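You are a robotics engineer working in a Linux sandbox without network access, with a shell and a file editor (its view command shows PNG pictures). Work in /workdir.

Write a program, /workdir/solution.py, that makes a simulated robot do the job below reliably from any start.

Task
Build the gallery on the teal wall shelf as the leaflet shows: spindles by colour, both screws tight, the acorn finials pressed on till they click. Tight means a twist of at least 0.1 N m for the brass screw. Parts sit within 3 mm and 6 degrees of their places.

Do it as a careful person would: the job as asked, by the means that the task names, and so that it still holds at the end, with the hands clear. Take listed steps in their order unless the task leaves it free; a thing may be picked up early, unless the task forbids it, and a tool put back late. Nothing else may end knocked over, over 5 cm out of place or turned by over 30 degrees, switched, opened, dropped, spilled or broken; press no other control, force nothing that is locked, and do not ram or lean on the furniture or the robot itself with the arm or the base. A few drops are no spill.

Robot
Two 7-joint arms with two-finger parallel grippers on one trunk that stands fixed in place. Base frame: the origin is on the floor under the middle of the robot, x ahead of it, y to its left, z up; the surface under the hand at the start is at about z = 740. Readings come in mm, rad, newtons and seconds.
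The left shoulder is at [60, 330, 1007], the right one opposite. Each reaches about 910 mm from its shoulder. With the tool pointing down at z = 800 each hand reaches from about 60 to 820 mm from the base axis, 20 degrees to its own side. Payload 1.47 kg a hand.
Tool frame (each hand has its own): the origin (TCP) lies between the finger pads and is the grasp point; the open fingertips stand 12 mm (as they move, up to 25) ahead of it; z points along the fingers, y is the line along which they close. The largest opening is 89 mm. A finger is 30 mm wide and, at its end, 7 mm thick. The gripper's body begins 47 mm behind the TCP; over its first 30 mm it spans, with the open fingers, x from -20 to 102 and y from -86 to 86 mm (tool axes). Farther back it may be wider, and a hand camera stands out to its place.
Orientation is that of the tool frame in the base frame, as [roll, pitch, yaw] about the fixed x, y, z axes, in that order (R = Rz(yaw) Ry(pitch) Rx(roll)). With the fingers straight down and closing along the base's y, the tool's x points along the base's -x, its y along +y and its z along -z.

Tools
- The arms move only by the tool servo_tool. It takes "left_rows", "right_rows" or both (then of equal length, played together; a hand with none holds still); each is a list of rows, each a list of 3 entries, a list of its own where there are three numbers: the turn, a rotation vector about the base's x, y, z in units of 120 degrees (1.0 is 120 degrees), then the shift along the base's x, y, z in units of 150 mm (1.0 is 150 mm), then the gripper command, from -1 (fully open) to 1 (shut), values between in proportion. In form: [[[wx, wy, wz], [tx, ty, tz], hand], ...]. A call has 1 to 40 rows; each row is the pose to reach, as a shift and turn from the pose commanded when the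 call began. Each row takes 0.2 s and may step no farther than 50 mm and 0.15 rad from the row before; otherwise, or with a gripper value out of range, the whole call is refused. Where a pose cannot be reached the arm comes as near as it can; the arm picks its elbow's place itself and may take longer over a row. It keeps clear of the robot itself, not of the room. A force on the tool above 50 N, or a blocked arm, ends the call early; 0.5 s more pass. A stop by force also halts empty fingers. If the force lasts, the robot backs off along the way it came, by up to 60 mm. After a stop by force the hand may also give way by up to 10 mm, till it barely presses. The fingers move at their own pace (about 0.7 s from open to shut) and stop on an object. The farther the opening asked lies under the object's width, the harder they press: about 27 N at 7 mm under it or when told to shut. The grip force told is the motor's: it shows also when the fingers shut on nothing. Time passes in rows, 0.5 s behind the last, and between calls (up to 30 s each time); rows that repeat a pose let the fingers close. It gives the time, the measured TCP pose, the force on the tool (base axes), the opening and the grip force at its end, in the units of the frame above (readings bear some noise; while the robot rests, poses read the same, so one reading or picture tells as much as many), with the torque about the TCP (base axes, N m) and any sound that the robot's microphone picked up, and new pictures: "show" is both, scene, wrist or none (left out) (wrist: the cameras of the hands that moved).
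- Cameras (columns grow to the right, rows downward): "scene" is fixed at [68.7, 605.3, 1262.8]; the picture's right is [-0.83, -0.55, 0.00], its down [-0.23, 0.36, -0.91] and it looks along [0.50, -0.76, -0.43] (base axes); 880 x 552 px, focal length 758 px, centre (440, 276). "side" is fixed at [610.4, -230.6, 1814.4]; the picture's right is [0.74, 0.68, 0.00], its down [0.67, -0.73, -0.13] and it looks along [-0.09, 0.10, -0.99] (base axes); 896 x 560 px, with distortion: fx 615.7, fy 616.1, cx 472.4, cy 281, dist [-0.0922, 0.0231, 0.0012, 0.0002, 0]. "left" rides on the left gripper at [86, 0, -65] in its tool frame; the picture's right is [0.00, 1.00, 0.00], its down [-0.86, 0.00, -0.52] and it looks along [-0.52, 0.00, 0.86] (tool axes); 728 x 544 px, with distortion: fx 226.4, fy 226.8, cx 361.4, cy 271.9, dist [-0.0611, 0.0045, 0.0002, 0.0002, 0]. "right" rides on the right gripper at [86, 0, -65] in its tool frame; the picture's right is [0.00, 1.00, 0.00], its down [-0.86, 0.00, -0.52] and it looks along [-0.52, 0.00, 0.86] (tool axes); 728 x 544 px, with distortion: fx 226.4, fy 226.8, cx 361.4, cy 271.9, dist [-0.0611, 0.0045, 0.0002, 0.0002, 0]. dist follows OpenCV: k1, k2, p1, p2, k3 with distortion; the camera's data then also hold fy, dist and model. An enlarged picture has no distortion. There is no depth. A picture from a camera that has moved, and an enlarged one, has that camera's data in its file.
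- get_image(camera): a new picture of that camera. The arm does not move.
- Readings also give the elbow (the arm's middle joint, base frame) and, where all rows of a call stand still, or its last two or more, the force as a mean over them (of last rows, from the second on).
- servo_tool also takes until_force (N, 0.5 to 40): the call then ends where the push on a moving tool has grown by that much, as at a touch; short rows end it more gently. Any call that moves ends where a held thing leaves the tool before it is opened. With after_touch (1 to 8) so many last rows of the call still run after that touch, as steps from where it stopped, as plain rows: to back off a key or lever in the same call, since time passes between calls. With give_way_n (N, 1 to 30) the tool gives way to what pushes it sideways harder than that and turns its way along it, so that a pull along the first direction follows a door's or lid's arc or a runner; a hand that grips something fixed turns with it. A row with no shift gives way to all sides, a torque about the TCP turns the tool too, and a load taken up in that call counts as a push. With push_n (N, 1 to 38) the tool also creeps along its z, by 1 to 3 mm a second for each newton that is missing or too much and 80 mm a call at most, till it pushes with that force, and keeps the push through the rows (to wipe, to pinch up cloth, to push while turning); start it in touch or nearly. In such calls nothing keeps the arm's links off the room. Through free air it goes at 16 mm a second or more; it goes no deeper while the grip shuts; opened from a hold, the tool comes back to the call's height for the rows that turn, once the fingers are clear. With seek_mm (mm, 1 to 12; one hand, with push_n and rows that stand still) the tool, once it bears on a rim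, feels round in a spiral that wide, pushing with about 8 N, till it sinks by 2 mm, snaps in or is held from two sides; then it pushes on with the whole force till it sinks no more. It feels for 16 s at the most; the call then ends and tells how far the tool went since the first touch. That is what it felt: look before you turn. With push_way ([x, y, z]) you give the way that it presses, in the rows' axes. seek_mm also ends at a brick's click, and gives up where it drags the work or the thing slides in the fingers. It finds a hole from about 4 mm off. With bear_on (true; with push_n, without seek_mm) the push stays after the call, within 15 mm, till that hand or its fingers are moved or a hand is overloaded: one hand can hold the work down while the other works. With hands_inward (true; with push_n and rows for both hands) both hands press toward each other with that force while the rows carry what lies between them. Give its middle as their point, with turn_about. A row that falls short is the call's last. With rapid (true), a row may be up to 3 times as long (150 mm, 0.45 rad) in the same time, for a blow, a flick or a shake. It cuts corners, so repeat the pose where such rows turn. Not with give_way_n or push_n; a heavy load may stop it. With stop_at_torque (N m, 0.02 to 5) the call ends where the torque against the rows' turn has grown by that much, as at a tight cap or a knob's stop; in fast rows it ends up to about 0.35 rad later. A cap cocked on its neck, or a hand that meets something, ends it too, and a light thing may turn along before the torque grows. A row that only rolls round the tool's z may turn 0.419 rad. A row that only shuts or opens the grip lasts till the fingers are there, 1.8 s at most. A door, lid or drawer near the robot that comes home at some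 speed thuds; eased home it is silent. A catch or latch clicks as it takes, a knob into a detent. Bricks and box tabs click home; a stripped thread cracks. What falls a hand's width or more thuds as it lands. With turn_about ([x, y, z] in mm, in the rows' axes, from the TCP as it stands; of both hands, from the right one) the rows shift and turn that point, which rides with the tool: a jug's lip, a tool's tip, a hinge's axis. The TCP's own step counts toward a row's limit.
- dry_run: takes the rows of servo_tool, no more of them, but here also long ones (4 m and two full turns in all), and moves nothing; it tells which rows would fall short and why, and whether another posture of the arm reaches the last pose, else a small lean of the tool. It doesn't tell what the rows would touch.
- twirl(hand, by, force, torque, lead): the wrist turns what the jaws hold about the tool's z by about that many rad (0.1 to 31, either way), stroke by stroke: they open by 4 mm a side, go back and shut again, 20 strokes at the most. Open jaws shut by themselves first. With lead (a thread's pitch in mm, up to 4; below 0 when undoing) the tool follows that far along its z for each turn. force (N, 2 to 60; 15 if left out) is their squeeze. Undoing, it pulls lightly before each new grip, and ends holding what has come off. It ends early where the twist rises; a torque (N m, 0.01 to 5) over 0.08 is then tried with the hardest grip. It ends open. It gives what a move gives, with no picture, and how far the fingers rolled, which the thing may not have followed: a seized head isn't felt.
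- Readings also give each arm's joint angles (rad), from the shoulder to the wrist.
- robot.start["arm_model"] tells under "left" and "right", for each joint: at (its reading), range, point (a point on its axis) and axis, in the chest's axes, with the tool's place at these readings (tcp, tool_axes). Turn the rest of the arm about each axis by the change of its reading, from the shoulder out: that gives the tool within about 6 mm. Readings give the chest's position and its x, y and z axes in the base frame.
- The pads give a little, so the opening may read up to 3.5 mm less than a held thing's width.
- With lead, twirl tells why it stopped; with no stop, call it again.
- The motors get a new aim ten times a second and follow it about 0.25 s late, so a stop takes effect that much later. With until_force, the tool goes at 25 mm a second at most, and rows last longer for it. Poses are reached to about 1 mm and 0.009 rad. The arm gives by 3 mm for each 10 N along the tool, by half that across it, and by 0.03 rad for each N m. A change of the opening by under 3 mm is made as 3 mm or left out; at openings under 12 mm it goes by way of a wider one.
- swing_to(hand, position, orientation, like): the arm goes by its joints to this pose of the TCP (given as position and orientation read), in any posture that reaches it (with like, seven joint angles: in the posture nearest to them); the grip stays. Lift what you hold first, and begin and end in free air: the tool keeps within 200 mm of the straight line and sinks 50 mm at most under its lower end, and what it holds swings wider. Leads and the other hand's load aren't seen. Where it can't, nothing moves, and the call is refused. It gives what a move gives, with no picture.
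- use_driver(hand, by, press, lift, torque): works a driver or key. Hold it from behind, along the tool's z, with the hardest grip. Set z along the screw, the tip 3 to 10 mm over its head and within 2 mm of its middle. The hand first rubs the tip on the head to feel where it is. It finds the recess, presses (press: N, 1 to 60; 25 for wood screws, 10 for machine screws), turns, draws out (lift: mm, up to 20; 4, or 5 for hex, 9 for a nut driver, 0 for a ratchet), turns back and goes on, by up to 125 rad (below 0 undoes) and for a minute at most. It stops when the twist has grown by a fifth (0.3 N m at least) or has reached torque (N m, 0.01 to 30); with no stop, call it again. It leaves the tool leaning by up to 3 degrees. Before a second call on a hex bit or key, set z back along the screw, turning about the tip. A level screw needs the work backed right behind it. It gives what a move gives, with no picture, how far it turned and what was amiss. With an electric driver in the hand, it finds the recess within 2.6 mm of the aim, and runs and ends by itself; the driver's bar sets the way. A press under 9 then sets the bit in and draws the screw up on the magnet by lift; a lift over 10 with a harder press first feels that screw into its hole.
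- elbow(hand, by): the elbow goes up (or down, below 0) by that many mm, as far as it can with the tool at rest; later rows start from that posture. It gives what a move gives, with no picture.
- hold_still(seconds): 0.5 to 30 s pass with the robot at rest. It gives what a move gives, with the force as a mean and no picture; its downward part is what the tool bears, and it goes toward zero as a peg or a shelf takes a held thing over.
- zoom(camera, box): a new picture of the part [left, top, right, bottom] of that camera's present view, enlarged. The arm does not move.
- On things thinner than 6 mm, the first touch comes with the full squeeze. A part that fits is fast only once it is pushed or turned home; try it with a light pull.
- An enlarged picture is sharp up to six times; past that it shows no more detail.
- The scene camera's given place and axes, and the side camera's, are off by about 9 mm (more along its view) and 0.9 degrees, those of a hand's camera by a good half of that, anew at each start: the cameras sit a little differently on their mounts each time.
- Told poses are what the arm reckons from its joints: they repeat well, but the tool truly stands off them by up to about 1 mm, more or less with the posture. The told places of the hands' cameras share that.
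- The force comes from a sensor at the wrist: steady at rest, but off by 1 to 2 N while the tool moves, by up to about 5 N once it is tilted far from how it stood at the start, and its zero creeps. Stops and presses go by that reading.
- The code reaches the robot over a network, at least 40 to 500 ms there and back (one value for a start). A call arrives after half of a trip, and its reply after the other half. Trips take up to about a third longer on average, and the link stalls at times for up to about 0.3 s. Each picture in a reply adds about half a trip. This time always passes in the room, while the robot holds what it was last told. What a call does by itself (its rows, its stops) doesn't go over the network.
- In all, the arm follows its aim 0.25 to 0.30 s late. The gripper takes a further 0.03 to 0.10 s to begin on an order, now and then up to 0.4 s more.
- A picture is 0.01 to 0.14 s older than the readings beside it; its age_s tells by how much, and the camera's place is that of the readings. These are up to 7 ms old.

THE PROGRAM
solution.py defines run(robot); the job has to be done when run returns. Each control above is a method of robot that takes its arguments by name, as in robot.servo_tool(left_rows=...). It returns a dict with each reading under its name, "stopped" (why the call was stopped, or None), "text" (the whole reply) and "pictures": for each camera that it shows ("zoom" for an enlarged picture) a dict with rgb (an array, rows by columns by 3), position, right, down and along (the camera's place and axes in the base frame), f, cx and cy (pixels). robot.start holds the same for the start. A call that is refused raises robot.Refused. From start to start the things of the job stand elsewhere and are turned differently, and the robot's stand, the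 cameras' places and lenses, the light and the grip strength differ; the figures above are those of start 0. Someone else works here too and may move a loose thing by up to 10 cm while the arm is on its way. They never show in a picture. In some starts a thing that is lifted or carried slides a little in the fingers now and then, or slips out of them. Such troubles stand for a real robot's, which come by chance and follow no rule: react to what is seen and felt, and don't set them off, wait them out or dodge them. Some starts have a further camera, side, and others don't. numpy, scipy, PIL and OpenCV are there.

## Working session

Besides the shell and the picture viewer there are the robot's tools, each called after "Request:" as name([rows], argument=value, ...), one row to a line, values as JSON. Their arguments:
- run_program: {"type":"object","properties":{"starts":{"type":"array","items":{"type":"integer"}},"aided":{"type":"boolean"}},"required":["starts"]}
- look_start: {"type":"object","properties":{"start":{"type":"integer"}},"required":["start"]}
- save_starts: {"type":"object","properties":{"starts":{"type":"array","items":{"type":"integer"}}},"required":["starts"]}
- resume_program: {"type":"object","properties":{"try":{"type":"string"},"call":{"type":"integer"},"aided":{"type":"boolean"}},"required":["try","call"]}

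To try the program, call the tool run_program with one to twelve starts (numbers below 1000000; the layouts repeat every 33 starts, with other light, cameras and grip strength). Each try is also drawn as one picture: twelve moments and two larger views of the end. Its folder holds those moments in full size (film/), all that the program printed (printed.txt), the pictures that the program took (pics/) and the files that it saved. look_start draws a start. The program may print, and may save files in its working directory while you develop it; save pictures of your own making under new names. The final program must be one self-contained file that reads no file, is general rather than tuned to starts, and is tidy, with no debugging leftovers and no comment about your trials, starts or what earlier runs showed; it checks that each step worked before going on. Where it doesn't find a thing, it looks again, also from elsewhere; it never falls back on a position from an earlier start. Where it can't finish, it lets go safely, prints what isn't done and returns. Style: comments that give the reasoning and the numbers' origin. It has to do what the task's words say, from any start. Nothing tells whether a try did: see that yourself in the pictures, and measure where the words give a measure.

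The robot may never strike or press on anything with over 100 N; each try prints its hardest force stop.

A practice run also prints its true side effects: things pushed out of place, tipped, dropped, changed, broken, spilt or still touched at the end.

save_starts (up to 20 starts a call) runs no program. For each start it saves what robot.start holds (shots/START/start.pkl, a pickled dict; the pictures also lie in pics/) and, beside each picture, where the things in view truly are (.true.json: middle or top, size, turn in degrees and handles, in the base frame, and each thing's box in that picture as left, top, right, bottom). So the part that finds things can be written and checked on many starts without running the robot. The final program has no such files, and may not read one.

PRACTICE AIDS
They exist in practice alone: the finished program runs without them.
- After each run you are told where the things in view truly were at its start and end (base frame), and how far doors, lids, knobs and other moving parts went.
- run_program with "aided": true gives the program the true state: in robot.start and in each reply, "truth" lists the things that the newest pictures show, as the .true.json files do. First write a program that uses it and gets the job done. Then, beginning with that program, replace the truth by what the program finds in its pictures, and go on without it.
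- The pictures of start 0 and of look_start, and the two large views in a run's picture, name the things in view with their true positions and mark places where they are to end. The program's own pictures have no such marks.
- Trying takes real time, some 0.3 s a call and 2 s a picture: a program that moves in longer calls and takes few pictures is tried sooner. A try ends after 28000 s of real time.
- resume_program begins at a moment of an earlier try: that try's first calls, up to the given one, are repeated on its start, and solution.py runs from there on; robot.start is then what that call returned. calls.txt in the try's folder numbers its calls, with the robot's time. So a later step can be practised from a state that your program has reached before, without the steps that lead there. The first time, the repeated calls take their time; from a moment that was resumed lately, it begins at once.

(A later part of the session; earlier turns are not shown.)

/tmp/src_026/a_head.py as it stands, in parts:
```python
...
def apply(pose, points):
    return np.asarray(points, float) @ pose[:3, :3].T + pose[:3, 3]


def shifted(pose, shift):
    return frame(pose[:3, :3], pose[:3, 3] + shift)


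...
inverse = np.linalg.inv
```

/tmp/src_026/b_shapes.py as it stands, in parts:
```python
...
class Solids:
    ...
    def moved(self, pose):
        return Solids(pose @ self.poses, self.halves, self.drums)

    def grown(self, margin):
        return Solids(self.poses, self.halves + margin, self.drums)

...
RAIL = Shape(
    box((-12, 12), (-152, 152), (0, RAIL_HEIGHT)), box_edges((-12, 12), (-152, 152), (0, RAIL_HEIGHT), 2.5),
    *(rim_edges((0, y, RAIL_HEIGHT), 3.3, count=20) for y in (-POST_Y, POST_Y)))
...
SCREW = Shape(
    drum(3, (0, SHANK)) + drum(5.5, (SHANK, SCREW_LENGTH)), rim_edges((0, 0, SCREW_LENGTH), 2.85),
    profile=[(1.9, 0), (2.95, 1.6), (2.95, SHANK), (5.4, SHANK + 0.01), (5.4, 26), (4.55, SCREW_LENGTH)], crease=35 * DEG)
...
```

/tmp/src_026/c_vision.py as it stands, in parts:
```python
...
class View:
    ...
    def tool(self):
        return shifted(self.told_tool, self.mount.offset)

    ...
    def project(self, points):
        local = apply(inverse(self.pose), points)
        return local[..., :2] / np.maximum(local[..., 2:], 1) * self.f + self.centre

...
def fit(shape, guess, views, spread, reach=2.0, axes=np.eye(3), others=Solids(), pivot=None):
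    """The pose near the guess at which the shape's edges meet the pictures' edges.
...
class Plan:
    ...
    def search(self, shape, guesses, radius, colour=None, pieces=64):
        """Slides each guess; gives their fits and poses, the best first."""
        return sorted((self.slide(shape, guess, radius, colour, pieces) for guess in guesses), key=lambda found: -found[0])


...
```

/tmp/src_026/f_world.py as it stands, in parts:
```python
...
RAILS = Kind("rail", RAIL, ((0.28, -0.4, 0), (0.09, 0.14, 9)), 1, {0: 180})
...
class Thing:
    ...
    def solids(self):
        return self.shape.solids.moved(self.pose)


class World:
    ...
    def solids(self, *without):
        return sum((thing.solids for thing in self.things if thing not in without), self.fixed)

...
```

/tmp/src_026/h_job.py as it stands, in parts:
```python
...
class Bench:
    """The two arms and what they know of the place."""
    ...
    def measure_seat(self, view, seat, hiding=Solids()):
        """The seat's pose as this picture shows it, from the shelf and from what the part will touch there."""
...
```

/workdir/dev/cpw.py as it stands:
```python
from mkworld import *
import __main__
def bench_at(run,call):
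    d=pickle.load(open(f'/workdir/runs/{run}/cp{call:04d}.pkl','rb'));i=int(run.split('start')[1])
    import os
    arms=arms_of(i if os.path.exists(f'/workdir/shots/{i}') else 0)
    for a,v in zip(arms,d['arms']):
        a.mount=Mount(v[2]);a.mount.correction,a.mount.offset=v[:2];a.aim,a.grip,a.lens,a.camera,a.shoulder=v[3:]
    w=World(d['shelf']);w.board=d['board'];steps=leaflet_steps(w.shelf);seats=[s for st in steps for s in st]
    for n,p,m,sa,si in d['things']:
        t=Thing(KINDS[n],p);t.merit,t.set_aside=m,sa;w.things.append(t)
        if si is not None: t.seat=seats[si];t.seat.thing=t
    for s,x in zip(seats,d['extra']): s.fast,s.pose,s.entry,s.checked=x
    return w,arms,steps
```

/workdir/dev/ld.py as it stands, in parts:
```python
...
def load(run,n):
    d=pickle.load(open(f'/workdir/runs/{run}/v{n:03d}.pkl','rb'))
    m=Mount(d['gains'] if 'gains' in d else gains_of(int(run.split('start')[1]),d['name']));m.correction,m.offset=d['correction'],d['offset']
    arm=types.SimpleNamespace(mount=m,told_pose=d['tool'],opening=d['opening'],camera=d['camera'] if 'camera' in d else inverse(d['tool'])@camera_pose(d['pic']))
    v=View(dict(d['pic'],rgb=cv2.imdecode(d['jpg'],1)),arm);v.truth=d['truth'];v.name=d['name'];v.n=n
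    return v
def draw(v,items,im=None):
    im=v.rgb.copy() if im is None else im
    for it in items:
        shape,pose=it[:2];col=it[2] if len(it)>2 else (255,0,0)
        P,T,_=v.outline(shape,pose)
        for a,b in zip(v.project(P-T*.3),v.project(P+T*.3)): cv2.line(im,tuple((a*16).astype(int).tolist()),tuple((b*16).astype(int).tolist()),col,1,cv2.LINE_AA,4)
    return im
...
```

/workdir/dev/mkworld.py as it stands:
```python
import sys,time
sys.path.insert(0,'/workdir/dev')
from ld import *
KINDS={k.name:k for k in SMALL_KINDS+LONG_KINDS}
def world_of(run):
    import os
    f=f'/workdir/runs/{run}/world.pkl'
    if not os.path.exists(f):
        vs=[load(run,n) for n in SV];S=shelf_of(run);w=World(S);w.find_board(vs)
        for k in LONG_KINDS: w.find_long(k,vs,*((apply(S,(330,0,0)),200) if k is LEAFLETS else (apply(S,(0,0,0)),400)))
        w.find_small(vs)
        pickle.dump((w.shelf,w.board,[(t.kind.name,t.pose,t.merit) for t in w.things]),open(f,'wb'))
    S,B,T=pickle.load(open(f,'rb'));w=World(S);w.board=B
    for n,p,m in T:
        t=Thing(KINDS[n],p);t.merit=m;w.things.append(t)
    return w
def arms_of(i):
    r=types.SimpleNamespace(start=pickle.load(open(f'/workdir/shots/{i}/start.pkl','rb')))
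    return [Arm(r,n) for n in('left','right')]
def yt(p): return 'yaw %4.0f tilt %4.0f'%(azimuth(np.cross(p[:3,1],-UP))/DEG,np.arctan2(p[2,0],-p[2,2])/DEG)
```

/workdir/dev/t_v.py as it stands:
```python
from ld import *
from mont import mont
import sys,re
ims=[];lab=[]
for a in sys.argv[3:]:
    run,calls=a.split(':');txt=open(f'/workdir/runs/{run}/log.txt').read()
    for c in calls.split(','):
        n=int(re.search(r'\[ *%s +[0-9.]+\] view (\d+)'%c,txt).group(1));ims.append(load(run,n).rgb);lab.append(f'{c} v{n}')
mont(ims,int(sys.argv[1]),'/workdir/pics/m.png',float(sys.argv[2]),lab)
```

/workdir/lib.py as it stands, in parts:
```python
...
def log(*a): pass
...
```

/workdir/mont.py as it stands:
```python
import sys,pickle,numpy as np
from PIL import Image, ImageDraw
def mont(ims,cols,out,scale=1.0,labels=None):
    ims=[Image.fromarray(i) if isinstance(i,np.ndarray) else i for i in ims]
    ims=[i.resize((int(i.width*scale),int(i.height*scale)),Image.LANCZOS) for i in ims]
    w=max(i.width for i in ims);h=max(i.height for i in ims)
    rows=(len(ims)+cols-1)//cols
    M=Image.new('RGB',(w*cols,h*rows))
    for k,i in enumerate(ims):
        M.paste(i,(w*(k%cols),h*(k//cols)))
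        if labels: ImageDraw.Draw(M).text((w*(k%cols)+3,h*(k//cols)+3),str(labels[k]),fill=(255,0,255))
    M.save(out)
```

```bash
cd /workdir/dev; cat > t_hole.py <<'E'
from cpw import *
from ld import load
import re,glob,sys
for f in sorted(glob.glob('../runs/026_*/log.txt')):
    run=f.split('/')[2];cp=None;kind=None;L=open(f).read().split('\n');res=[]
    for i,l in enumerate(L):
        m=re.search(r'CHECKPOINT (\d+)',l)
        if m: cp=int(m.group(1))
        m=re.search(r'inspect (\w+)',l)
        if m: kind=m.group(1)
        m=re.search(r'\] view (\d+)',l)
        if m and kind=='screw' and 'held' in L[i+1] and any('] seat' in x for x in L[i+2:i+4]) and not any('INSERTED' in x for x in L[i+1:i+4]):
            w,arms,steps=bench_at(run,cp);v=load(run,int(m.group(1)))
            seat=min(steps[4],key=lambda s:np.linalg.norm(s.rim-v.tool[:3,3]))
            b=Bench.__new__(Bench);b.world=w;b.shelf_in_doubt=False
            hid=SCREW.solids.grown(0.5).moved(shifted(seat.pose,seat.hover))
            seen=b.measure_seat(v,seat,hid);err=seen@inverse(seat.pose)
            rail=next(t for t in w.things if t.kind is RAILS)
            p=fit(RAIL,err@rail.pose,[v],(1.5,1.5,0.3,0.002,0.002,0.004),1.5,others=hid,pivot=apply(err,seat.rim))
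            d=apply(p@inverse(rail.pose),seat.rim)-apply(err,seat.rim)
            pk=next((x for x in L[i:i+12] if 'peck' in x),'')
            res.append('%s (%.1f %.1f %.1f)%s'%(l[1:5].strip(']'),*d,'X' if pk and float(pk.split('[')[2].split(']')[0].split()[2])>2 else ''))
    print(run[4:],' '.join(res))
E
timeout 570 python3 t_hole.py
```

```text
start34 568  (0.0 -0.1 0.0)X 574  (0.1 -0.1 -0.0)X 580  (0.0 -0.1 -0.0)X 583  (-0.0 0.0 -0.0)X 590  (0.0 0.0 -0.0)X 597  (0.0 0.1 -0.1)X 604  (0.0 0.0 -0.0)X 636  (-0.1 -2.7 0.0)X 642  (-0.0 1.5 0.0)X 648  (-0.0 -1.9 0.0)X 655  (0.0 -1.8 -0.0)X 662  (0.0 -1.8 -0.0)X 669  (0.0 -1.9 -0.0)X 703  (0.0 0.0 -0.0) 737  (-0.0 0.0 0.0)
start35 497  (0.0 -0.0 -0.0) 547  (0.0 -0.0 -0.0)
start36 480  (0.1 -0.1 -0.1) 533  (0.0 -0.4 -0.0)
start37 455  (0.1 -0.0 -0.0) 485  (0.0 -0.6 -0.0)
start38 459  (0.0 -0.0 -0.0) 505  (0.0 -0.1 -0.0)
start39 517  (-0.0 0.1 -0.0) 571  (-0.0 0.0 -0.0)
start40 476  (0.0 -0.0 0.0) 523  (-0.0 -0.1 -0.0)
start41 502  (-0.0 -0.0 0.0) 555  (0.0 -1.7 -0.0)
start42 487  (-0.0 0.0 -0.0)
start43 500  (0.1 1.1 -0.0) 551  (-0.0 -0.0 -0.0)
start46 462  (-0.0 -0.0 -0.0) 528  (-0.0 -0.0 -0.0)X 534  (-0.0 -0.0 -0.0)
start51 479  (0.0 1.3 -0.0)X 485  (0.0 0.0 -0.0) 535  (0.0 -0.0 -0.0)
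```

```bash
cd /workdir/dev; cat > t_hole2.py <<'E'
from cpw import *
from ld import load,draw
from mont import mont
import re,glob,sys
ims=[];lab=[]
for run,cp,call in (('026_start34',616,636),('026_start34',616,655),('026_start34',None,590),('026_start41',None,555),('026_start43',None,500),('026_start51',None,479)):
    txt=open(f'../runs/{run}/log.txt').read()
    cp=max(int(c) for c in re.findall(r'CHECKPOINT (\d+)',txt) if int(c)<call)
    n=int(re.search(r'\[ *%s +[0-9.]+\] view (\d+)'%call,txt).group(1))
    w,arms,steps=bench_at(run,cp);v=load(run,n)
    seat=min(steps[4],key=lambda s:np.linalg.norm(s.rim-v.tool[:3,3]))
    b=Bench.__new__(Bench);b.world=w;b.shelf_in_doubt=False
    hid=SCREW.solids.grown(0.5).moved(shifted(seat.pose,seat.hover))
    seen=b.measure_seat(v,seat,hid);err=seen@inverse(seat.pose)
    rail=next(t for t in w.things if t.kind is RAILS)
    p=fit(RAIL,err@rail.pose,[v],(1.5,1.5,0.3,0.002,0.002,0.004),1.5,others=hid,pivot=apply(err,seat.rim))
    im=draw(v,[(RAIL,err@rail.pose,(255,0,0)),(RAIL,p,(0,255,0))])
    c=v.project(apply(err,seat.rim)).astype(int)
    ims.append(cv2.resize(im[max(c[1]-110,0):c[1]+90,c[0]-100:c[0]+100],None,fx=2,fy=2));lab.append(f'{run[-2:]} {call}')
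mont(ims,3,'/workdir/pics/m.png',1,lab)
E
python3 t_hole2.py
```

```text
(no output)
```

View /workdir/pics/m.png

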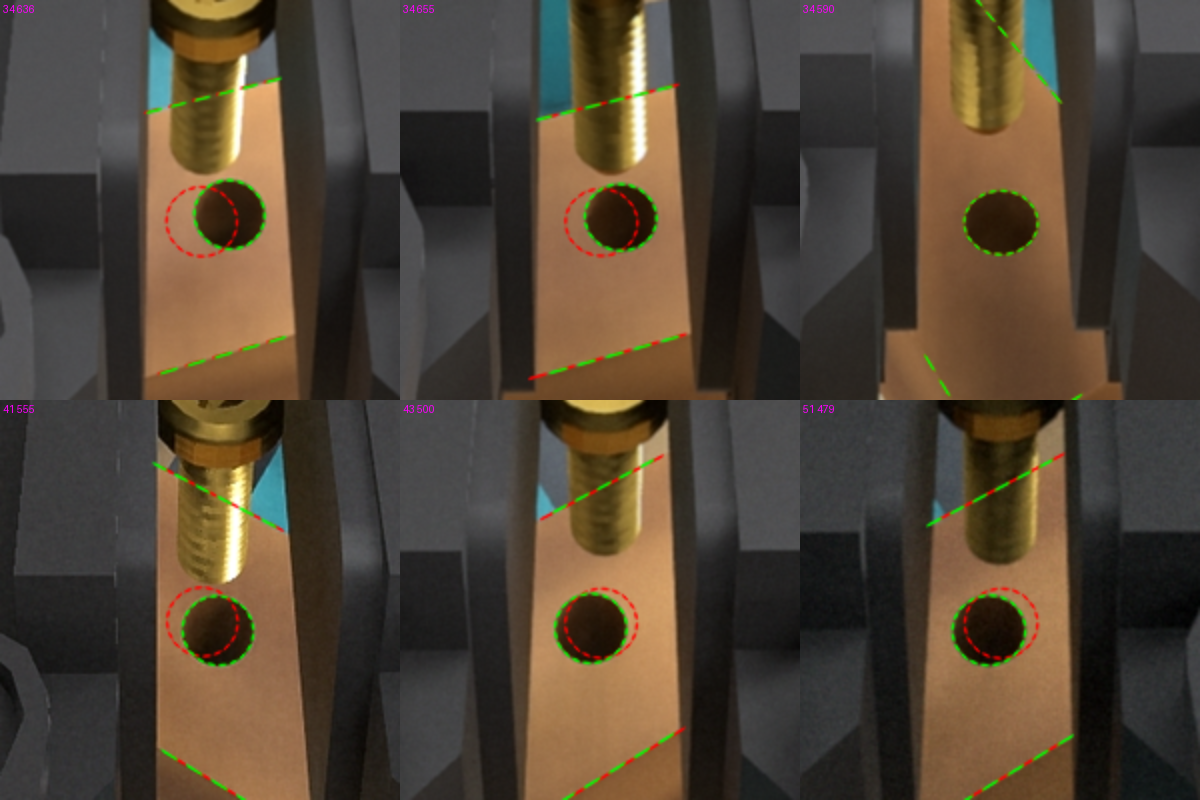

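```bash
cd /workdir; grep -E "^\[ ?(8[0-9][0-9]|9[0-9][0-9]|1[0-3][0-9][0-9]) " runs/026_start51/log.txt | grep "tip at\|TWIST\|\] driver \|TROUBLE\|plan \|picked\|CROSS\|\] swing " | cut -c1-140 | awk '/TWIST|TROUBLE|plan|picked|tip at/{print} /\] driver/{d=$0} /CROSS/{c=$0} /tip at/{print d; print c}' | sed 's/\[ *[0-9]* *[0-9.]*\] //' | cut -c1-100 | paste -sd' ' | sed 's/tip at/\ntip at/g; s/  */ /g' | cut -c1-250
```

```text
tip at [ 0.14 -0.23 -1.19] driver 1.72 0.90 [-142.75 4. 82.36] [0.5 0.75] CROSS -20.30821234493881 [('sq', 796, -1), ('br', 846, 154)] TWIST -0.03 [('sq', 796, -1), ('br', 846, 147)] 
tip at [ 0.39 -0.09 -1.5 ] driver 1.79 0.97 [-143.13 4.25 81.43] [1. 0.25] CROSS -26.608908344276387 [('sq', 796, -1), ('br', 846, 147)] TWIST -0.030000000000000002 [('sq', 797, -1), ('br', 846, 137)] 
tip at [-0.08 -0.51 -2.48] driver 1.55 1.05 [-143.5 4.75 80.5 ] [1. 0.5] CROSS -6.329141672947301 [('sq', 797, -1), ('br', 846, 137)] TWIST 0.020000000000000018 [('sq', 797, -1), ('br', 846, 102)] 
tip at [ 0.3 -0.03 -1.57] driver 1.48 0.85 [-144.41 5. 78.18] [2.5 0.25] CROSS 0.5064068109712447 [('sq', 797, -1), ('br', 846, 102)] TWIST 0.010000000000000009 [('sq', 797, -1), ('br', 846, 91)] 
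tip at [ 0.09 0.3 -2.33] driver 1.87 0.89 [-144.49 5. 77.94] [0.25 0. ] CROSS -1.2927150711016087 [('sq', 797, -1), ('br', 846, 91)] TWIST -0.020000000000000004 [('sq', 796, -1), ('br', 846, 57)] 
tip at [ 0.09 -0.28 -1.77] driver 1.42 0.72 [-144.76 5. 77.24] [0.75 0. ] CROSS -17.604287123707 [('sq', 796, -1), ('br', 846, 57)] TWIST -0.010000000000000009 [('sq', 796, -1), ('br', 846, 57)] 
tip at [ 0.21 0.34 -1.79] driver 1.24 0.69 [-145.27 5.25 75.83] [1.5 0.25] CROSS -14.0842509467239 [('sq', 796, -1), ('br', 846, 57)] TWIST -0.07 [('sq', 796, -1), ('br', 846, 33)] TROUBLE the screwdriver does not get a screw tight plan right Hold 5.
tip at [ 0.28 -0.35 -1.72] driver 1.64 0.90 [-138.11 2. 81.33] [0.25 0.5 ] CROSS 3.4678301043375064 [('sq', 796, -1), ('br', 846, 33)] TWIST -0.1 [('sq', 796, -1), ('br', 846, 13)] 
tip at [ 0.34 0.65 -2.92] driver 1.68 0.71 [-138.49 1.75 80.41] [ 1. -0.25] CROSS -1.8009477539744883 [('sq', 796, -1), ('br', 846, 13)] TWIST -0.010000000000000002 [('sq', 797, -1), ('br', 846, -21)] 
tip at [ 0.3 0.92 -2.54] driver 1.73 0.83 [-138.68 2.25 79.95] [0.5 0.5] CROSS -11.225987945628427 [('sq', 797, -1), ('br', 846, -21)] TWIST -0.05000000000000002 [('sq', 797, -1), ('br', 846, -56)] 
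tip at [ 0.18 0.39 -2.86] driver 1.44 0.77 [-138.87 2.75 79.48] [0.5 0.5] CROSS -23.316281587676823 [('sq', 797, -1), ('br', 846, -56)] TWIST 0.0 [('sq', 797, -1), ('br', 846, -91)] 
tip at [ 0.24 0.18 -2.04] driver 1.82 0.92 [-139.06 3. 79.02] [0.5 0.25] CROSS -3.4197756119590124 [('sq', 797, -1), ('br', 846, -91)] TWIST -0.03 [('sq', 796, -1), ('br', 846, -91)] 
tip at [-0.24 -0.39 -0.15] driver 1.56 0.99 [-139.33 2.5 78.32] [ 0.75 -0.5 ] CROSS 4.156103962568016 [('sq', 796, -1), ('br', 846, -91)] TWIST -0.04000000000000001 [('sq', 796, -2), ('br', 846, -125)] 
tip at [ 0.34 0.1 -2.26] driver 1.59 0.73 [-140.34 4. 75.77] [2.75 1.5 ] CROSS -14.100147476653651 [('sq', 796, -2), ('br', 846, -125)] TWIST -0.04000000000000001 [('sq', 796, -2), ('br', 846, -153)] TROUBLE the screwdriver does not get a screw tight
tip at [-0.13 0.37 -2.99] driver 1.35 0.90 [-136.52 0. 81.21] [-0.5 -0.25] CROSS -1.040772783674764 [('sq', 796, -2), ('br', 846, -153)] TWIST -0.009999999999999995 [('sq', 796, -2), ('br', 845, 176)] 
tip at [-0.23 0.17 -1.64] driver 1.75 0.94 [-136.61 0.75 80.98] [0.25 0.75] CROSS -0.6947854083504724 [('sq', 796, -2), ('br', 845, 176)] TWIST 0.030000000000000002 [('sq', 796, -2), ('br', 845, 160)] 
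tip at [ 0.35 0.25 -2.77] driver 1.73 0.71 [-137. 1.75 80.06] [1. 1.] CROSS -7.766421385299323 [('sq', 796, -2), ('br', 845, 160)] TWIST 0.13 [('sq', 796, -2), ('br', 845, 131)] 
tip at [-0.34 0.02 -3.25] driver 1.31 0.94 [-137.94 1. 77.75] [ 2.5 -0.75] CROSS -8.606502614764755 [('sq', 796, -2), ('br', 845, 131)] TWIST 0.21999999999999997 [('sq', 796, -2), ('br', 845, 96)] plan right Hold 3.1 [ 766.01 -460.11 779.05] yaw -159
```

```bash
cd /workdir; for s in 51 34 35 36 37 38 39 40 41 43 46; do grep "touch\|stroke" runs/026_start$s/log.txt | sed "s/.*stroke.*'br', \([0-9]*\), \(-\?[0-9]*\).*/\2/; s/.*touch/T/" | paste -sd' ' | sed 's/ T/\nT/g; s/  */ /g' | sed "s/^/$s /" | cut -c1-150; done; grep -B1 -A12 "touch" runs/026_start51/log.txt | grep "servo\|touch" | sed 's/ T \[[^]]*\]//' | cut -c1-170 | head -8; grep "SEATED? screw" runs/026_start51/log.txt | cut -c1-100
```

```text
51 T [0.58 0.6 0.44] yaw 7 tilt -0 -64 67 -162 -31 100 -129 2 135 -94 143 141 139
51 T [0.04 0.17 0.5 ] yaw -28 tilt 3 -75 57 -168 -36 99 -122 14 152 153 154 154 154
34 T [0.2 0.39 0.05] yaw 20 tilt -0 58 -170 -38 95 -133 -2 129 -100 27 -89 -91 -92
34 T [ 0.8 -0.1 0.23] yaw -13 tilt -0 116 -111 20 152 -76 55 -173 -41 89 -31 -32 -33
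35 T [-0.09 0.54 0.05] yaw 21 tilt -0 -94 37 167 -62 69 -160 -28 103 -125 108 106 105
35 T [ 0.29 -0.38 0.27] yaw -18 tilt -0 -8 123 -106 28 159 -71 60 -169 -38 -163 -166 -167
36 T [-0.43 -0.69 -0.23] yaw 23 tilt -0 -64 68 -162 -30 101 -128 4 136 -93 140 138 137
36 T [ 0.29 -0.33 -0.02] yaw -16 tilt -0 -2 129 -99 33 166 -63 69 -158 -27 -147 -156 -158
37 T [0.01 0.44 0.48] yaw 23 tilt -0 -95 35 166 -62 69 -160 -29 102 -127 111 110 109
37 T [ 0.29 -0.68 0.17] yaw -19 tilt -0 -20 112 -116 15 147 -81 50 -179 -47 -173 -176 -177
38 T [ 0.51 -0.11 0.03] yaw 15 tilt -0 26 157 -72 59 -170 -38 94 -130 1 -128 -131 -132
38 T [0.33 0.13 0.5 ] yaw -30 tilt -0 -33 98 -129 3 137 -92 39 170 -59 173 170 169
39 T [ 0.46 -0.18 0.24] yaw 26 tilt -0 164 -65 66 -163 -32 103 -126 5 136 15 13 13
39 T [-0. -0.11 -0.14] yaw -13 tilt -0 -33 99 -130 1 132 -97 34 166 -63 178 177 176
40 T [0.08 0.1 0.17] yaw 8 tilt -0 27 158 -71 60 -168 -37 94 -135 -4 -128 -130 -131
40 T [0.3 0.15 0.07] yaw -30 tilt -0 -81 52 -177 -45 87 -139 -8 124 -106 124 121 120
41 T [-0.19 0.06 -0.67] yaw 23 tilt -0 -64 67 -161 -30 102 -127 4 135 -93 142 140 139
41 T [-0.17 0.37 -0.15] yaw -16 tilt -0 -39 93 -135 -1 130 -97 34 164 -65 166 163 163
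43 T [ 0.51 -0.13 0.19] yaw 13 tilt -0 -95 36 167 -61 70 -159 -28 103 -126 113 112 111
43 T [-0.19 -0.12 0.25] yaw -26 tilt -0 -142 -10 120 -107 24 156 -73 60 -168 83 72 68
46 T [ 0.59 0.05 -0.23] yaw 14 tilt -0 165 -64 67 -162 -31 100 -129 3 135 12 11 10
46 T [ 0.21 -0.04 -0.32] yaw -25 tilt -0 -18 113 -116 19 150 -79 53 -169 -37 -169 -172 -173
[551  893.6]    r servo_tool 5 {'until_force': 2.5} p [ 708.1 -261.6  881.1] yaw 7 tilt -0 w 22.2 0.0 F [0.  0.3 0.6] q [ 0.1   0.71  0.01  1.27 -0.01  1.16 -0.02] stoppe
[551  893.6] touch [0.58 0.6  0.44] yaw 7 tilt -0
[552  897.1]    r servo_tool 14  p [ 706.9 -261.9  881.9] yaw 122 tilt -0 w 22.2 0.0 F [ 0.1  0.4 -0.3] q [-0.14  0.74  0.36  1.28 -0.27  1.18 -1.89]  
[553  898.4]    r servo_tool 1  p [ 706.8 -262.1  881.8] yaw 122 tilt -0 w 10.9 27.6 F [ 0.2  0.2 -0.4] q [-0.14  0.74  0.36  1.27 -0.27  1.18 -1.89]  
[554  901.8]    r servo_tool 14  p [ 706.9 -262.6  881.1] yaw -107 tilt -0 w 10.9 28.1 F [-0.2  1.1  0.1] q [ 0.33  0.73 -0.34  1.29  0.25  1.16  1.84]  
[555  903.0]    r servo_tool 1  p [ 706.9 -262.7  881.1] yaw -107 tilt -0 w 22.2 0.0 F [-0.2  0.6 -0.3] q [ 0.33  0.73 -0.34  1.29  0.25  1.16  1.84]  
[558  907.9]    r servo_tool 14  p [ 706.9 -262.2  881.3] yaw 122 tilt 0 w 22.2 0.2 F [ 0.2  0.5 -0.2] q [-0.14  0.74  0.38  1.27 -0.27  1.18 -1.89]  
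[559  908.9]    r servo_tool 1  p [ 707.  -262.2  881.4] yaw 122 tilt 0 w 10.9 28.4 F [ 0.4  0.3 -0.2] q [-0.14  0.74  0.37  1.27 -0.27  1.18 -1.89]  
[493  804.4] SEATED? screw 0.95 [-0.41 -0.11 -1.  ] [ 1.27  1.09 -0.01]
[543  882.4] SEATED? screw 0.98 [ 0.12 -0.25 -0.46] [0.44 2.06 0.  ]
[626 1022.1] SEATED? screw 0.96 [-0.46  0.54 -0.4 ] [-1.91  0.23  0.01]
[706 1154.9] SEATED? screw 0.97 [ 0.29  0.22 -0.31] [0.82 1.09 0.02]
```

```bash
cd /workdir; grep -E "^\[(63[0-9]|6[7-9][0-9]|70[0-6]) " runs/026_start51/log.txt | grep "servo\|stroke\|touch" | sed 's/ q \[.*//; s/servo_tool//; s/  */ /g' | cut -c1-130 | sed -n '1,8p;18,48p'; grep -n "^SCREW = " -A6 src/b_shapes.py
```

```text
[631 1033.3] l 1 p [707.2 8.5 901.6] yaw -28 tilt 3 w 23.0 0.2 F [-0.7 0.6 -0.1] T [-0.11 -0.14 0. ]
[634 1036.4] l 1 p [708.4 7.2 885.5] yaw -28 tilt 3 w 23.0 0.2 F [-0.9 0.3 0.7] T [-0.06 -0.16 0. ]
[635 1038.0] l 5 {'until_force': 2.5} p [708.9 7.4 881. ] yaw -28 tilt 3 w 23.0 0.1 F [-0.7 0.1 1.1] T [-0.01 -0.09 0.01]
[635 1038.0] touch [0.04 0.17 0.5 ] yaw -28 tilt 3
[636 1041.5] l 14 p [708.8 6.6 881. ] yaw 87 tilt -1 w 23.0 0.8 F [-1.2 0. 1.4] T [-0.08 -0.1 0.03]
[637 1042.5] l 1 p [709.2 6.9 882.2] yaw 87 tilt -1 w 10.9 27.4 F [-1. 0.8 2.8] T [-0.09 -0.11 0.01]
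[638 1045.9] l 14 p [708.5 6.5 881.4] yaw -143 tilt -2 w 10.9 28.1 F [-0.8 0.9 0.7] T [-0.04 -0.05 0. ]
[639 1047.0] l 1 p [709.3 6.7 881.7] yaw -143 tilt -2 w 23.8 0.1 F [-0.6 0.4 1. ] T [-0.09 -0.1 -0.01]
[681 1122.1] l 1 p [708.5 6.5 881.3] yaw -143 tilt -1 w 23.0 0.0 F [-1.5 -0.7 2.7] T [-0.05 -0.11 0.02]
[683 1123.2] stroke [('sq', 796, -2), ('br', 846, 152)]
[684 1127.1] l 14 p [708.5 6.6 881.5] yaw 87 tilt -1 w 23.0 0.0 F [-0.8 0.1 0.6] T [-0.04 -0.15 -0.01]
[685 1128.2] l 1 p [709.4 7. 884.6] yaw 86 tilt -1 w 0.0 20.8 F [-0.6 0.1 4.1] T [-0.01 -0.17 -0.02]
[686 1129.3] l 1 p [709.5 6.7 885.5] yaw 86 tilt -1 w 23.0 0.1 F [-0.8 -0.1 5. ] T [ 0.01 -0.13 0.01]
[688 1130.4] stroke [('sq', 797, -1), ('br', 847, 153)]
[689 1134.2] l 14 p [709.6 6.7 884.7] yaw 86 tilt -1 w 23.0 0.1 F [-0.5 -0.1 4.4] T [-0.03 -0.11 0. ]
[690 1135.5] l 1 p [709.6 6.8 884.9] yaw 86 tilt -1 w 0.0 21.8 F [-0.3 0.2 4.6] T [-0.02 -0.16 -0.01]
[691 1136.5] l 1 p [709.8 6.8 885.1] yaw 86 tilt -1 w 23.0 0.0 F [-0.7 0.2 4.9] T [-0.05 -0.12 -0.02]
[693 1137.6] stroke [('sq', 797, -1), ('br', 847, 154)]
[694 1141.3] l 14 p [709.7 6.8 884.6] yaw 86 tilt -1 w 23.0 0.1 F [-0.7 0.5 4.8] T [-0.03 -0.12 -0.02]
[695 1142.6] l 1 p [709.4 6.8 885.1] yaw 87 tilt -1 w 0.0 20.2 F [-0.1 0.1 5. ] T [-0.05 -0.14 -0.01]
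[696 1144.0] l 1 p [709.2 6.8 885. ] yaw 87 tilt -1 w 22.6 0.0 F [-0.9 0.1 0.7] T [-0.03 -0.15 -0.01]
[698 1145.1] stroke [('sq', 796, -1), ('br', 846, 154)]
[699 1148.9] l 14 p [709.2 6.8 885.2] yaw 87 tilt -1 w 22.6 0.0 F [-0.9 0.2 0.8] T [-0.05 -0.15 -0.01]
[700 1150.0] l 1 p [709.2 6.8 885.2] yaw 87 tilt -1 w 0.0 22.9 F [-0.9 0.2 0.8] T [-0.04 -0.15 0. ]
[701 1151.2] l 1 p [709.2 6.8 885.1] yaw 87 tilt -1 w 22.6 0.1 F [-0.7 0.3 0.9] T [-0.06 -0.13 -0.01]
[703 1152.3] stroke [('sq', 796, -1), ('br', 846, 154)]
[704 1153.8] l 2 p [706.7 7.8 906.1] yaw 87 tilt -1 w 22.6 0.1 F [-0.7 0.2 0.5] T [-0.04 -0.13 0. ]
235:SCREW = Shape(
236-    drum(3, (0, SHANK)) + drum(5.5, (SHANK, SCREW_LENGTH)), rim_edges((0, 0, SCREW_LENGTH), 2.85),
237-    profile=[(1.9, 0), (2.95, 1.6), (2.95, SHANK), (5.4, SHANK + 0.01), (5.4, 26), (4.55, SCREW_LENGTH)], crease=35 * DEG)
238-FINIAL = Shape(
239-    drum(11, (0, 9)) + drum(9.8, (9, 25)) + drum(5, (25, 29)), rim_edges((0, 0, 0), 6.6, -UP),
240-    profile=[(10.6, 0), (10.6, 8.7), (6.7, 11), (9.1, 15), (9.6, 17), (9.1, 19), (6.5, 24.8), (4.2, 27.2), (0.8, 29)])
241-
```

```bash
cd /workdir; grep -E "^\[(636|638|67[0-9]|68[0-9]|69[0-9]|70[0-6]) " runs/026_start51/log.txt | grep "servo" | sed 's/ T \[[^]]*\]//; s/servo_tool//; s/  */ /g' | cut -c1-190 | sed -n '1,2p;7,22p'; cd dev; python3 t_v.py 2 0.8 026_start51:683,688,693,698
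```

```text
[636 1041.5] l 14 p [708.8 6.6 881. ] yaw 87 tilt -1 w 23.0 0.8 F [-1.2 0. 1.4] q [ 0.53 1.13 -0.23 0.56 0.21 1.41 1.92] 
[638 1045.9] l 14 p [708.5 6.5 881.4] yaw -143 tilt -2 w 10.9 28.1 F [-0.8 0.9 0.7] q [ 0.39 1.13 0.26 0.57 -0.24 1.41 -1.96] 
[678 1116.4] l 14 p [709.2 6.9 881.1] yaw 87 tilt -1 w 23.0 0.0 F [-0.8 0.3 0.9] q [ 0.52 1.13 -0.18 0.56 0.17 1.41 1.93] 
[679 1117.7] l 1 p [709.1 7.2 882.1] yaw 87 tilt -1 w 10.5 28.4 F [-0.5 0.3 2.5] q [ 0.52 1.13 -0.18 0.56 0.17 1.41 1.93] 
[680 1121.1] l 14 p [708.6 7.8 881.8] yaw -143 tilt -1 w 10.5 27.7 F [-0.7 2.1 2.6] q [ 0.37 1.12 0.3 0.58 -0.28 1.41 -1.95] 
[681 1122.1] l 1 p [708.5 6.5 881.3] yaw -143 tilt -1 w 23.0 0.0 F [-1.5 -0.7 2.7] q [ 0.38 1.13 0.3 0.57 -0.28 1.41 -1.95] 
[684 1127.1] l 14 p [708.5 6.6 881.5] yaw 87 tilt -1 w 23.0 0.0 F [-0.8 0.1 0.6] q [ 0.51 1.13 -0.18 0.56 0.17 1.41 1.93] 
[685 1128.2] l 1 p [709.4 7. 884.6] yaw 86 tilt -1 w 0.0 20.8 F [-0.6 0.1 4.1] q [ 0.52 1.12 -0.18 0.57 0.17 1.41 1.93] 
[686 1129.3] l 1 p [709.5 6.7 885.5] yaw 86 tilt -1 w 23.0 0.1 F [-0.8 -0.1 5. ] q [ 0.52 1.11 -0.18 0.58 0.17 1.4 1.93] 
[689 1134.2] l 14 p [709.6 6.7 884.7] yaw 86 tilt -1 w 23.0 0.1 F [-0.5 -0.1 4.4] q [ 0.52 1.11 -0.18 0.58 0.17 1.4 1.93] 
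[690 1135.5] l 1 p [709.6 6.8 884.9] yaw 86 tilt -1 w 0.0 21.8 F [-0.3 0.2 4.6] q [ 0.51 1.14 -0.18 0.53 0.17 1.42 1.93] 
[691 1136.5] l 1 p [709.8 6.8 885.1] yaw 86 tilt -1 w 23.0 0.0 F [-0.7 0.2 4.9] q [ 0.51 1.13 -0.18 0.55 0.17 1.41 1.93] 
[694 1141.3] l 14 p [709.7 6.8 884.6] yaw 86 tilt -1 w 23.0 0.1 F [-0.7 0.5 4.8] q [ 0.51 1.13 -0.18 0.56 0.17 1.41 1.93] 
[695 1142.6] l 1 p [709.4 6.8 885.1] yaw 87 tilt -1 w 0.0 20.2 F [-0.1 0.1 5. ] q [ 0.52 1.1 -0.18 0.6 0.17 1.39 1.93] 
[696 1144.0] l 1 p [709.2 6.8 885. ] yaw 87 tilt -1 w 22.6 0.0 F [-0.9 0.1 0.7] q [ 0.52 1.1 -0.18 0.6 0.17 1.39 1.93] 
[699 1148.9] l 14 p [709.2 6.8 885.2] yaw 87 tilt -1 w 22.6 0.0 F [-0.9 0.2 0.8] q [ 0.52 1.1 -0.18 0.6 0.17 1.39 1.93] 
[700 1150.0] l 1 p [709.2 6.8 885.2] yaw 87 tilt -1 w 0.0 22.9 F [-0.9 0.2 0.8] q [ 0.52 1.1 -0.18 0.6 0.17 1.39 1.93] 
[701 1151.2] l 1 p [709.2 6.8 885.1] yaw 87 tilt -1 w 22.6 0.1 F [-0.7 0.3 0.9] q [ 0.52 1.1 -0.18 0.6 0.17 1.39 1.93] 
```

View /workdir/pics/m.png

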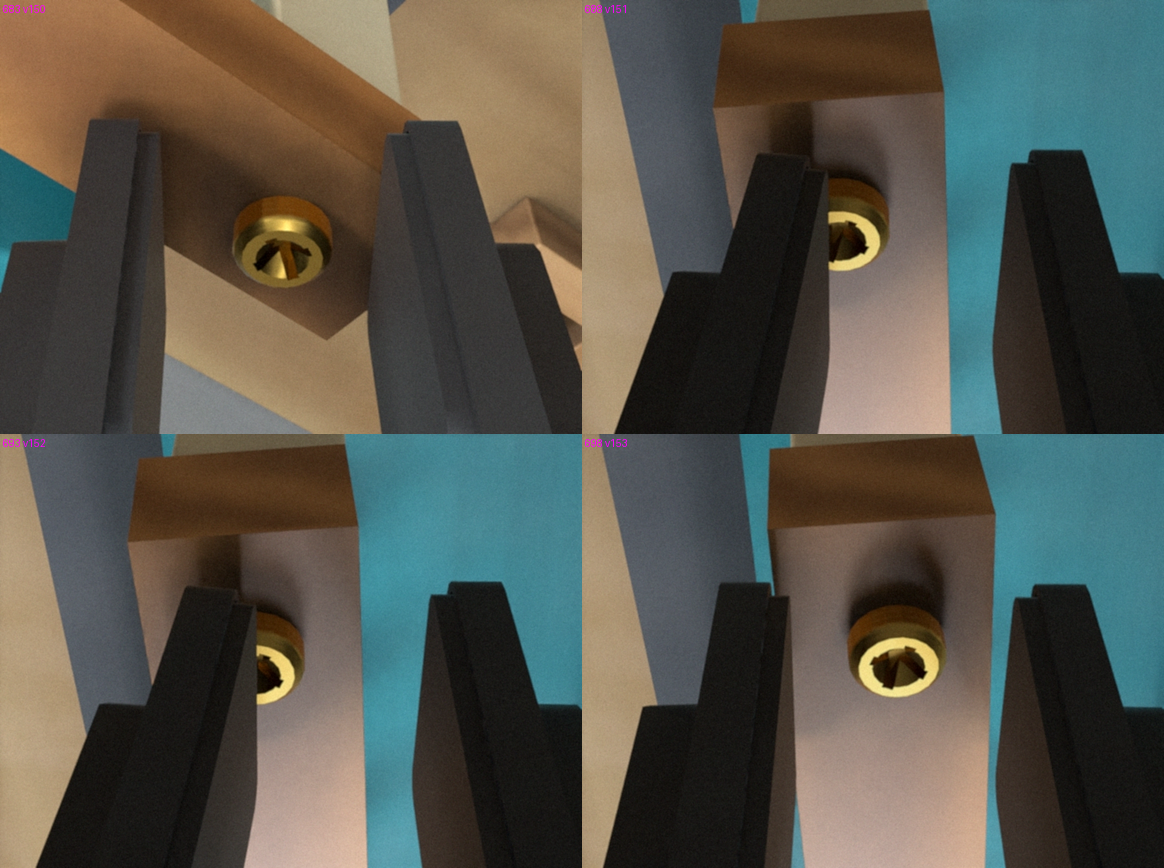

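```bash
cd /workdir; p(){ grep -E "^\[ ?($2) " runs/026_start$1/log.txt | grep -v "view\|second" | sed "s/ T \[[^]]*\]//; s/servo_tool//; s/ q \[[^]]*\]//; s/stopped in.*/STOP/; s/  */ /g" | cut -c1-135; echo; }; p 37 "76[6-9]|77[0-9]|78[01]"; p 46 "47[6-9]|48[0-5]"; p 39 "8[89]|9[0-9]|10[01]"; p 43 "86[6-9]|87[0-6]"
```

```text
[766 1214.4] held 0.74 [0.02 0.4 1.78] [-0.04 -0.47 -0. ]
[766 1214.4] held 1.00 [ 2.85 0.19 -1.93] [ 0.05 -15.7 0.01]
[766 1214.4] INSERTED finial [1.18 0.48 1.11] [0.5 0.1 4.3] 0
[767 1216.6] r 1 p [ 612.6 -112.3 880.7] yaw -15 tilt 1 w 29.3 0.1 F [-0.4 0.3 -0.6] ['heard: thud']
[768 1217.8] r 3 p [ 610.6 -112.8 920.8] yaw -15 tilt 1 w 29.3 0.0 F [-0.2 0.4 -0.9] 
[769 1218.7] r 1 p [ 612.3 -112.4 924.7] yaw -15 tilt 1 w 29.3 0.0 F [-0.4 0.7 -0.9] 
[771 1219.8] seat [ 0.99 197.12] [ 1.22 0.29 -0.24] [-1. -0.12 -5.77]
[771 1219.8] SEATED? finial 0.21 [-0.17 -0.68 -0.03] [-0.1 0.7 0.01]
[772 1221.6] r 1 p [ 613. -112.3 939.1] yaw -15 tilt 1 w 29.3 0.1 F [-0.1 0.5 -1. ] 
[773 1224.3] r swing_to p [ 553.5 -170.6 939. ] yaw 104 tilt 8 w 29.3 0.1 F [-0.5 0.4 -0.8] 
[774 1225.1] r 1 p [ 553.4 -170. 913.9] yaw 104 tilt 8 w 29.3 0.1 F [-0.4 0.3 -0.7] 
[776 1226.2] seat [ 1. 169.97] [ 0.75 0.55 -0.24] [ 1.09 -0.55 -4.42]
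[776 1226.2] SEATED? finial 0.34 [-2.05 -0.25 0.37] [ 0.07 -0.02 -0.02]
[777 1229.8] r 12 p [ 555.5 -140.5 985.6] yaw 30 tilt 19 w 29.3 0.0 F [-0.4 0.3 -0.9] 
[781 1232.4] TROUBLE the finial is not in its seat 
[781 1232.4] CHECKPOINT 781 15 cpu 204

[477 878.9] inspect screw [ 578.53 -266.51 753.73] [ 0.99 -0.08 0.12] [ 0.92 96.96 0.83] moved [-0.22 -0.37 -0.01]
[477 878.9] plan right EndHold 7.5 [ 579.02 -260.7 779.1 ] yaw 85 tilt 15 35.0 -> [477.97 8.84 752.12] yaw 30 tilt 15
[478 882.9] r 1 p [ 578.6 -323.8 874.8] yaw 90 tilt 19 w 34.4 0.0 F [-0.5 0.1 0. ] 
[479 884.4] r 3 p [ 579.3 -261.1 802.6] yaw 85 tilt 15 w 34.4 0.2 F [-0.7 -0.1 0.1] 
[481 885.7] approach [ 578.45 -266.37 753.56] [ 0.99 -0.08 0.13] 1.0 0.2596380168675129
[482 888.1] r 3 {'until_force': 4} p [ 578.7 -260.9 779.7] yaw 85 tilt 15 w 34.4 0.1 F [-0.4 0.3 -0.1] 
[483 889.5] r 1 p [ 581. -261.6 782.7] yaw 85 tilt 15 w 4.0 25.7 F [ 0.3 -1.2 4.8] 
[484 891.4] r 1 p [ 580.9 -261.4 782.8] yaw 85 tilt 15 w 34.8 0.1 F [-0.4 0.3 -0.1] 
[485 892.6] r 1 p [ 578.4 -260.8 802.1] yaw 85 tilt 15 w 34.8 0.1 F [-0.2 0.1 -0.3] 
[485 892.6] TROUBLE the fingers did not get the screw 
[485 892.6] CHECKPOINT 485 14 cpu 172

[ 88 175.9] l 4 p [507.9 296.6 867.2] yaw -12 tilt -0 w 22.0 25.1 F [ 0.2 -0.6 -0.3] 
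[ 89 178.1] l 2 p [509. 296.2 912.9] yaw -12 tilt -0 w 22.0 24.8 F [-0.2 -0.5 -0.3] 
[ 90 181.0] l 11 p [657.9 208.5 912.5] yaw -90 tilt 0 w 22.0 25.0 F [ 0.3 -0.5 -0.3] 
[ 91 182.1] l 2 p [658. 208.6 863. ] yaw -90 tilt 0 w 22.0 24.6 F [ 0.1 -0.2 -0.2] 
[ 92 183.1] l 1 p [657.9 208.6 863. ] yaw -90 tilt 0 w 22.0 24.6 F [ 0.1 -0.3 -0.3] 
[ 94 184.3] held 0.66 [-0.4 0.15 -0.01] [-0.07 0.35 0.11]
[ 94 184.3] held 0.66 [-0.4 0.15 -0.01] [-0.07 0.35 0.11]
[ 95 187.2] l 2 p [657.5 208.4 893.3] yaw -90 tilt 0 w 22.0 24.7 F [-0.2 -0.3 -0.1] 
[ 96 188.6] l 1 p [657.9 208.2 916.9] yaw -90 tilt 0 w 22.0 25.0 F [ 0. -0.5 0. ] 
[ 97 191.5] l 11 p [508. 296.8 916.8] yaw -11 tilt -0 w 22.0 24.8 F [ 0. -0.1 -0.2] 
[ 98 192.6] l 2 p [508.4 296.1 867.2] yaw -12 tilt -0 w 22.0 25.3 F [-0.3 -0.3 0.2] 
[ 99 197.8] l 22 {'until_force': 3} p [507.7 296.6 827. ] yaw -12 tilt -0 w 22.0 24.8 F [-0.1 -0.3 -0.2] STOP
[ 99 197.8] peck 0 [0. 0.1 0.2] [-0.1 -0.3 -0.2]
[100 198.9] l 1 p [507.8 296.6 826.9] yaw -12 tilt -0 w 29.9 0.0 F [-0.1 -0.4 0. ] 
[101 200.5] l 4 p [508. 296.4 874.5] yaw -12 tilt -0 w 29.9 0.1 F [ 0. -0.3 0.2] 
[101 200.5] TROUBLE the post is not seen in the fingers 
[101 200.5] CHECKPOINT 101 0 cpu 41

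[867 1617.0] approach [ 711.31 -311.95 758.75] [-0.01 1. -0.02] 0.9194171458074759 1.6344827160055413
[868 1619.9] r 5 {'until_force': 4} p [ 713.6 -308.4 778.7] yaw 90 tilt -5 w 29.7 0.0 F [ 0.5 -0.5 -0.5] 
[869 1621.1] r 1 p [ 713.6 -308.5 779.6] yaw 90 tilt -5 w 20.9 27.5 F [ 0.5 -0.6 -0.9] 
[869 1621.1] picked [-16.14 0.47 22.14] [ 1. -0.01 -0.07] [ 0.5 -0.6 -0.9]
[870 1622.7] r 4 p [ 713.8 -307.8 819.2] yaw 90 tilt -5 w 20.9 28.3 F [ 0.7 -0.6 -1. ] 
[871 1622.7] REFUSED a part has slipped out of the right hand
[872 1626.5] r 2 p [ 713.7 -308.2 925.9] yaw 90 tilt -5 w 0.0 22.9 F [ 0.8 -0.6 -1. ] 
[873 1627.9] r 1 p [ 713.9 -308.1 926.2] yaw 90 tilt -5 w 44.0 0.1 F [ 0.6 -0.7 -0.6] 
[874 1631.4] r 9 p [ 663.9 -336.5 918.8] yaw 30 tilt 19 w 44.0 0.1 F [-0.1 0. -0.2] 
[876 1632.7] TROUBLE a part has slipped out of the right hand 
[876 1632.7] CHECKPOINT 876 16 cpu 245
```

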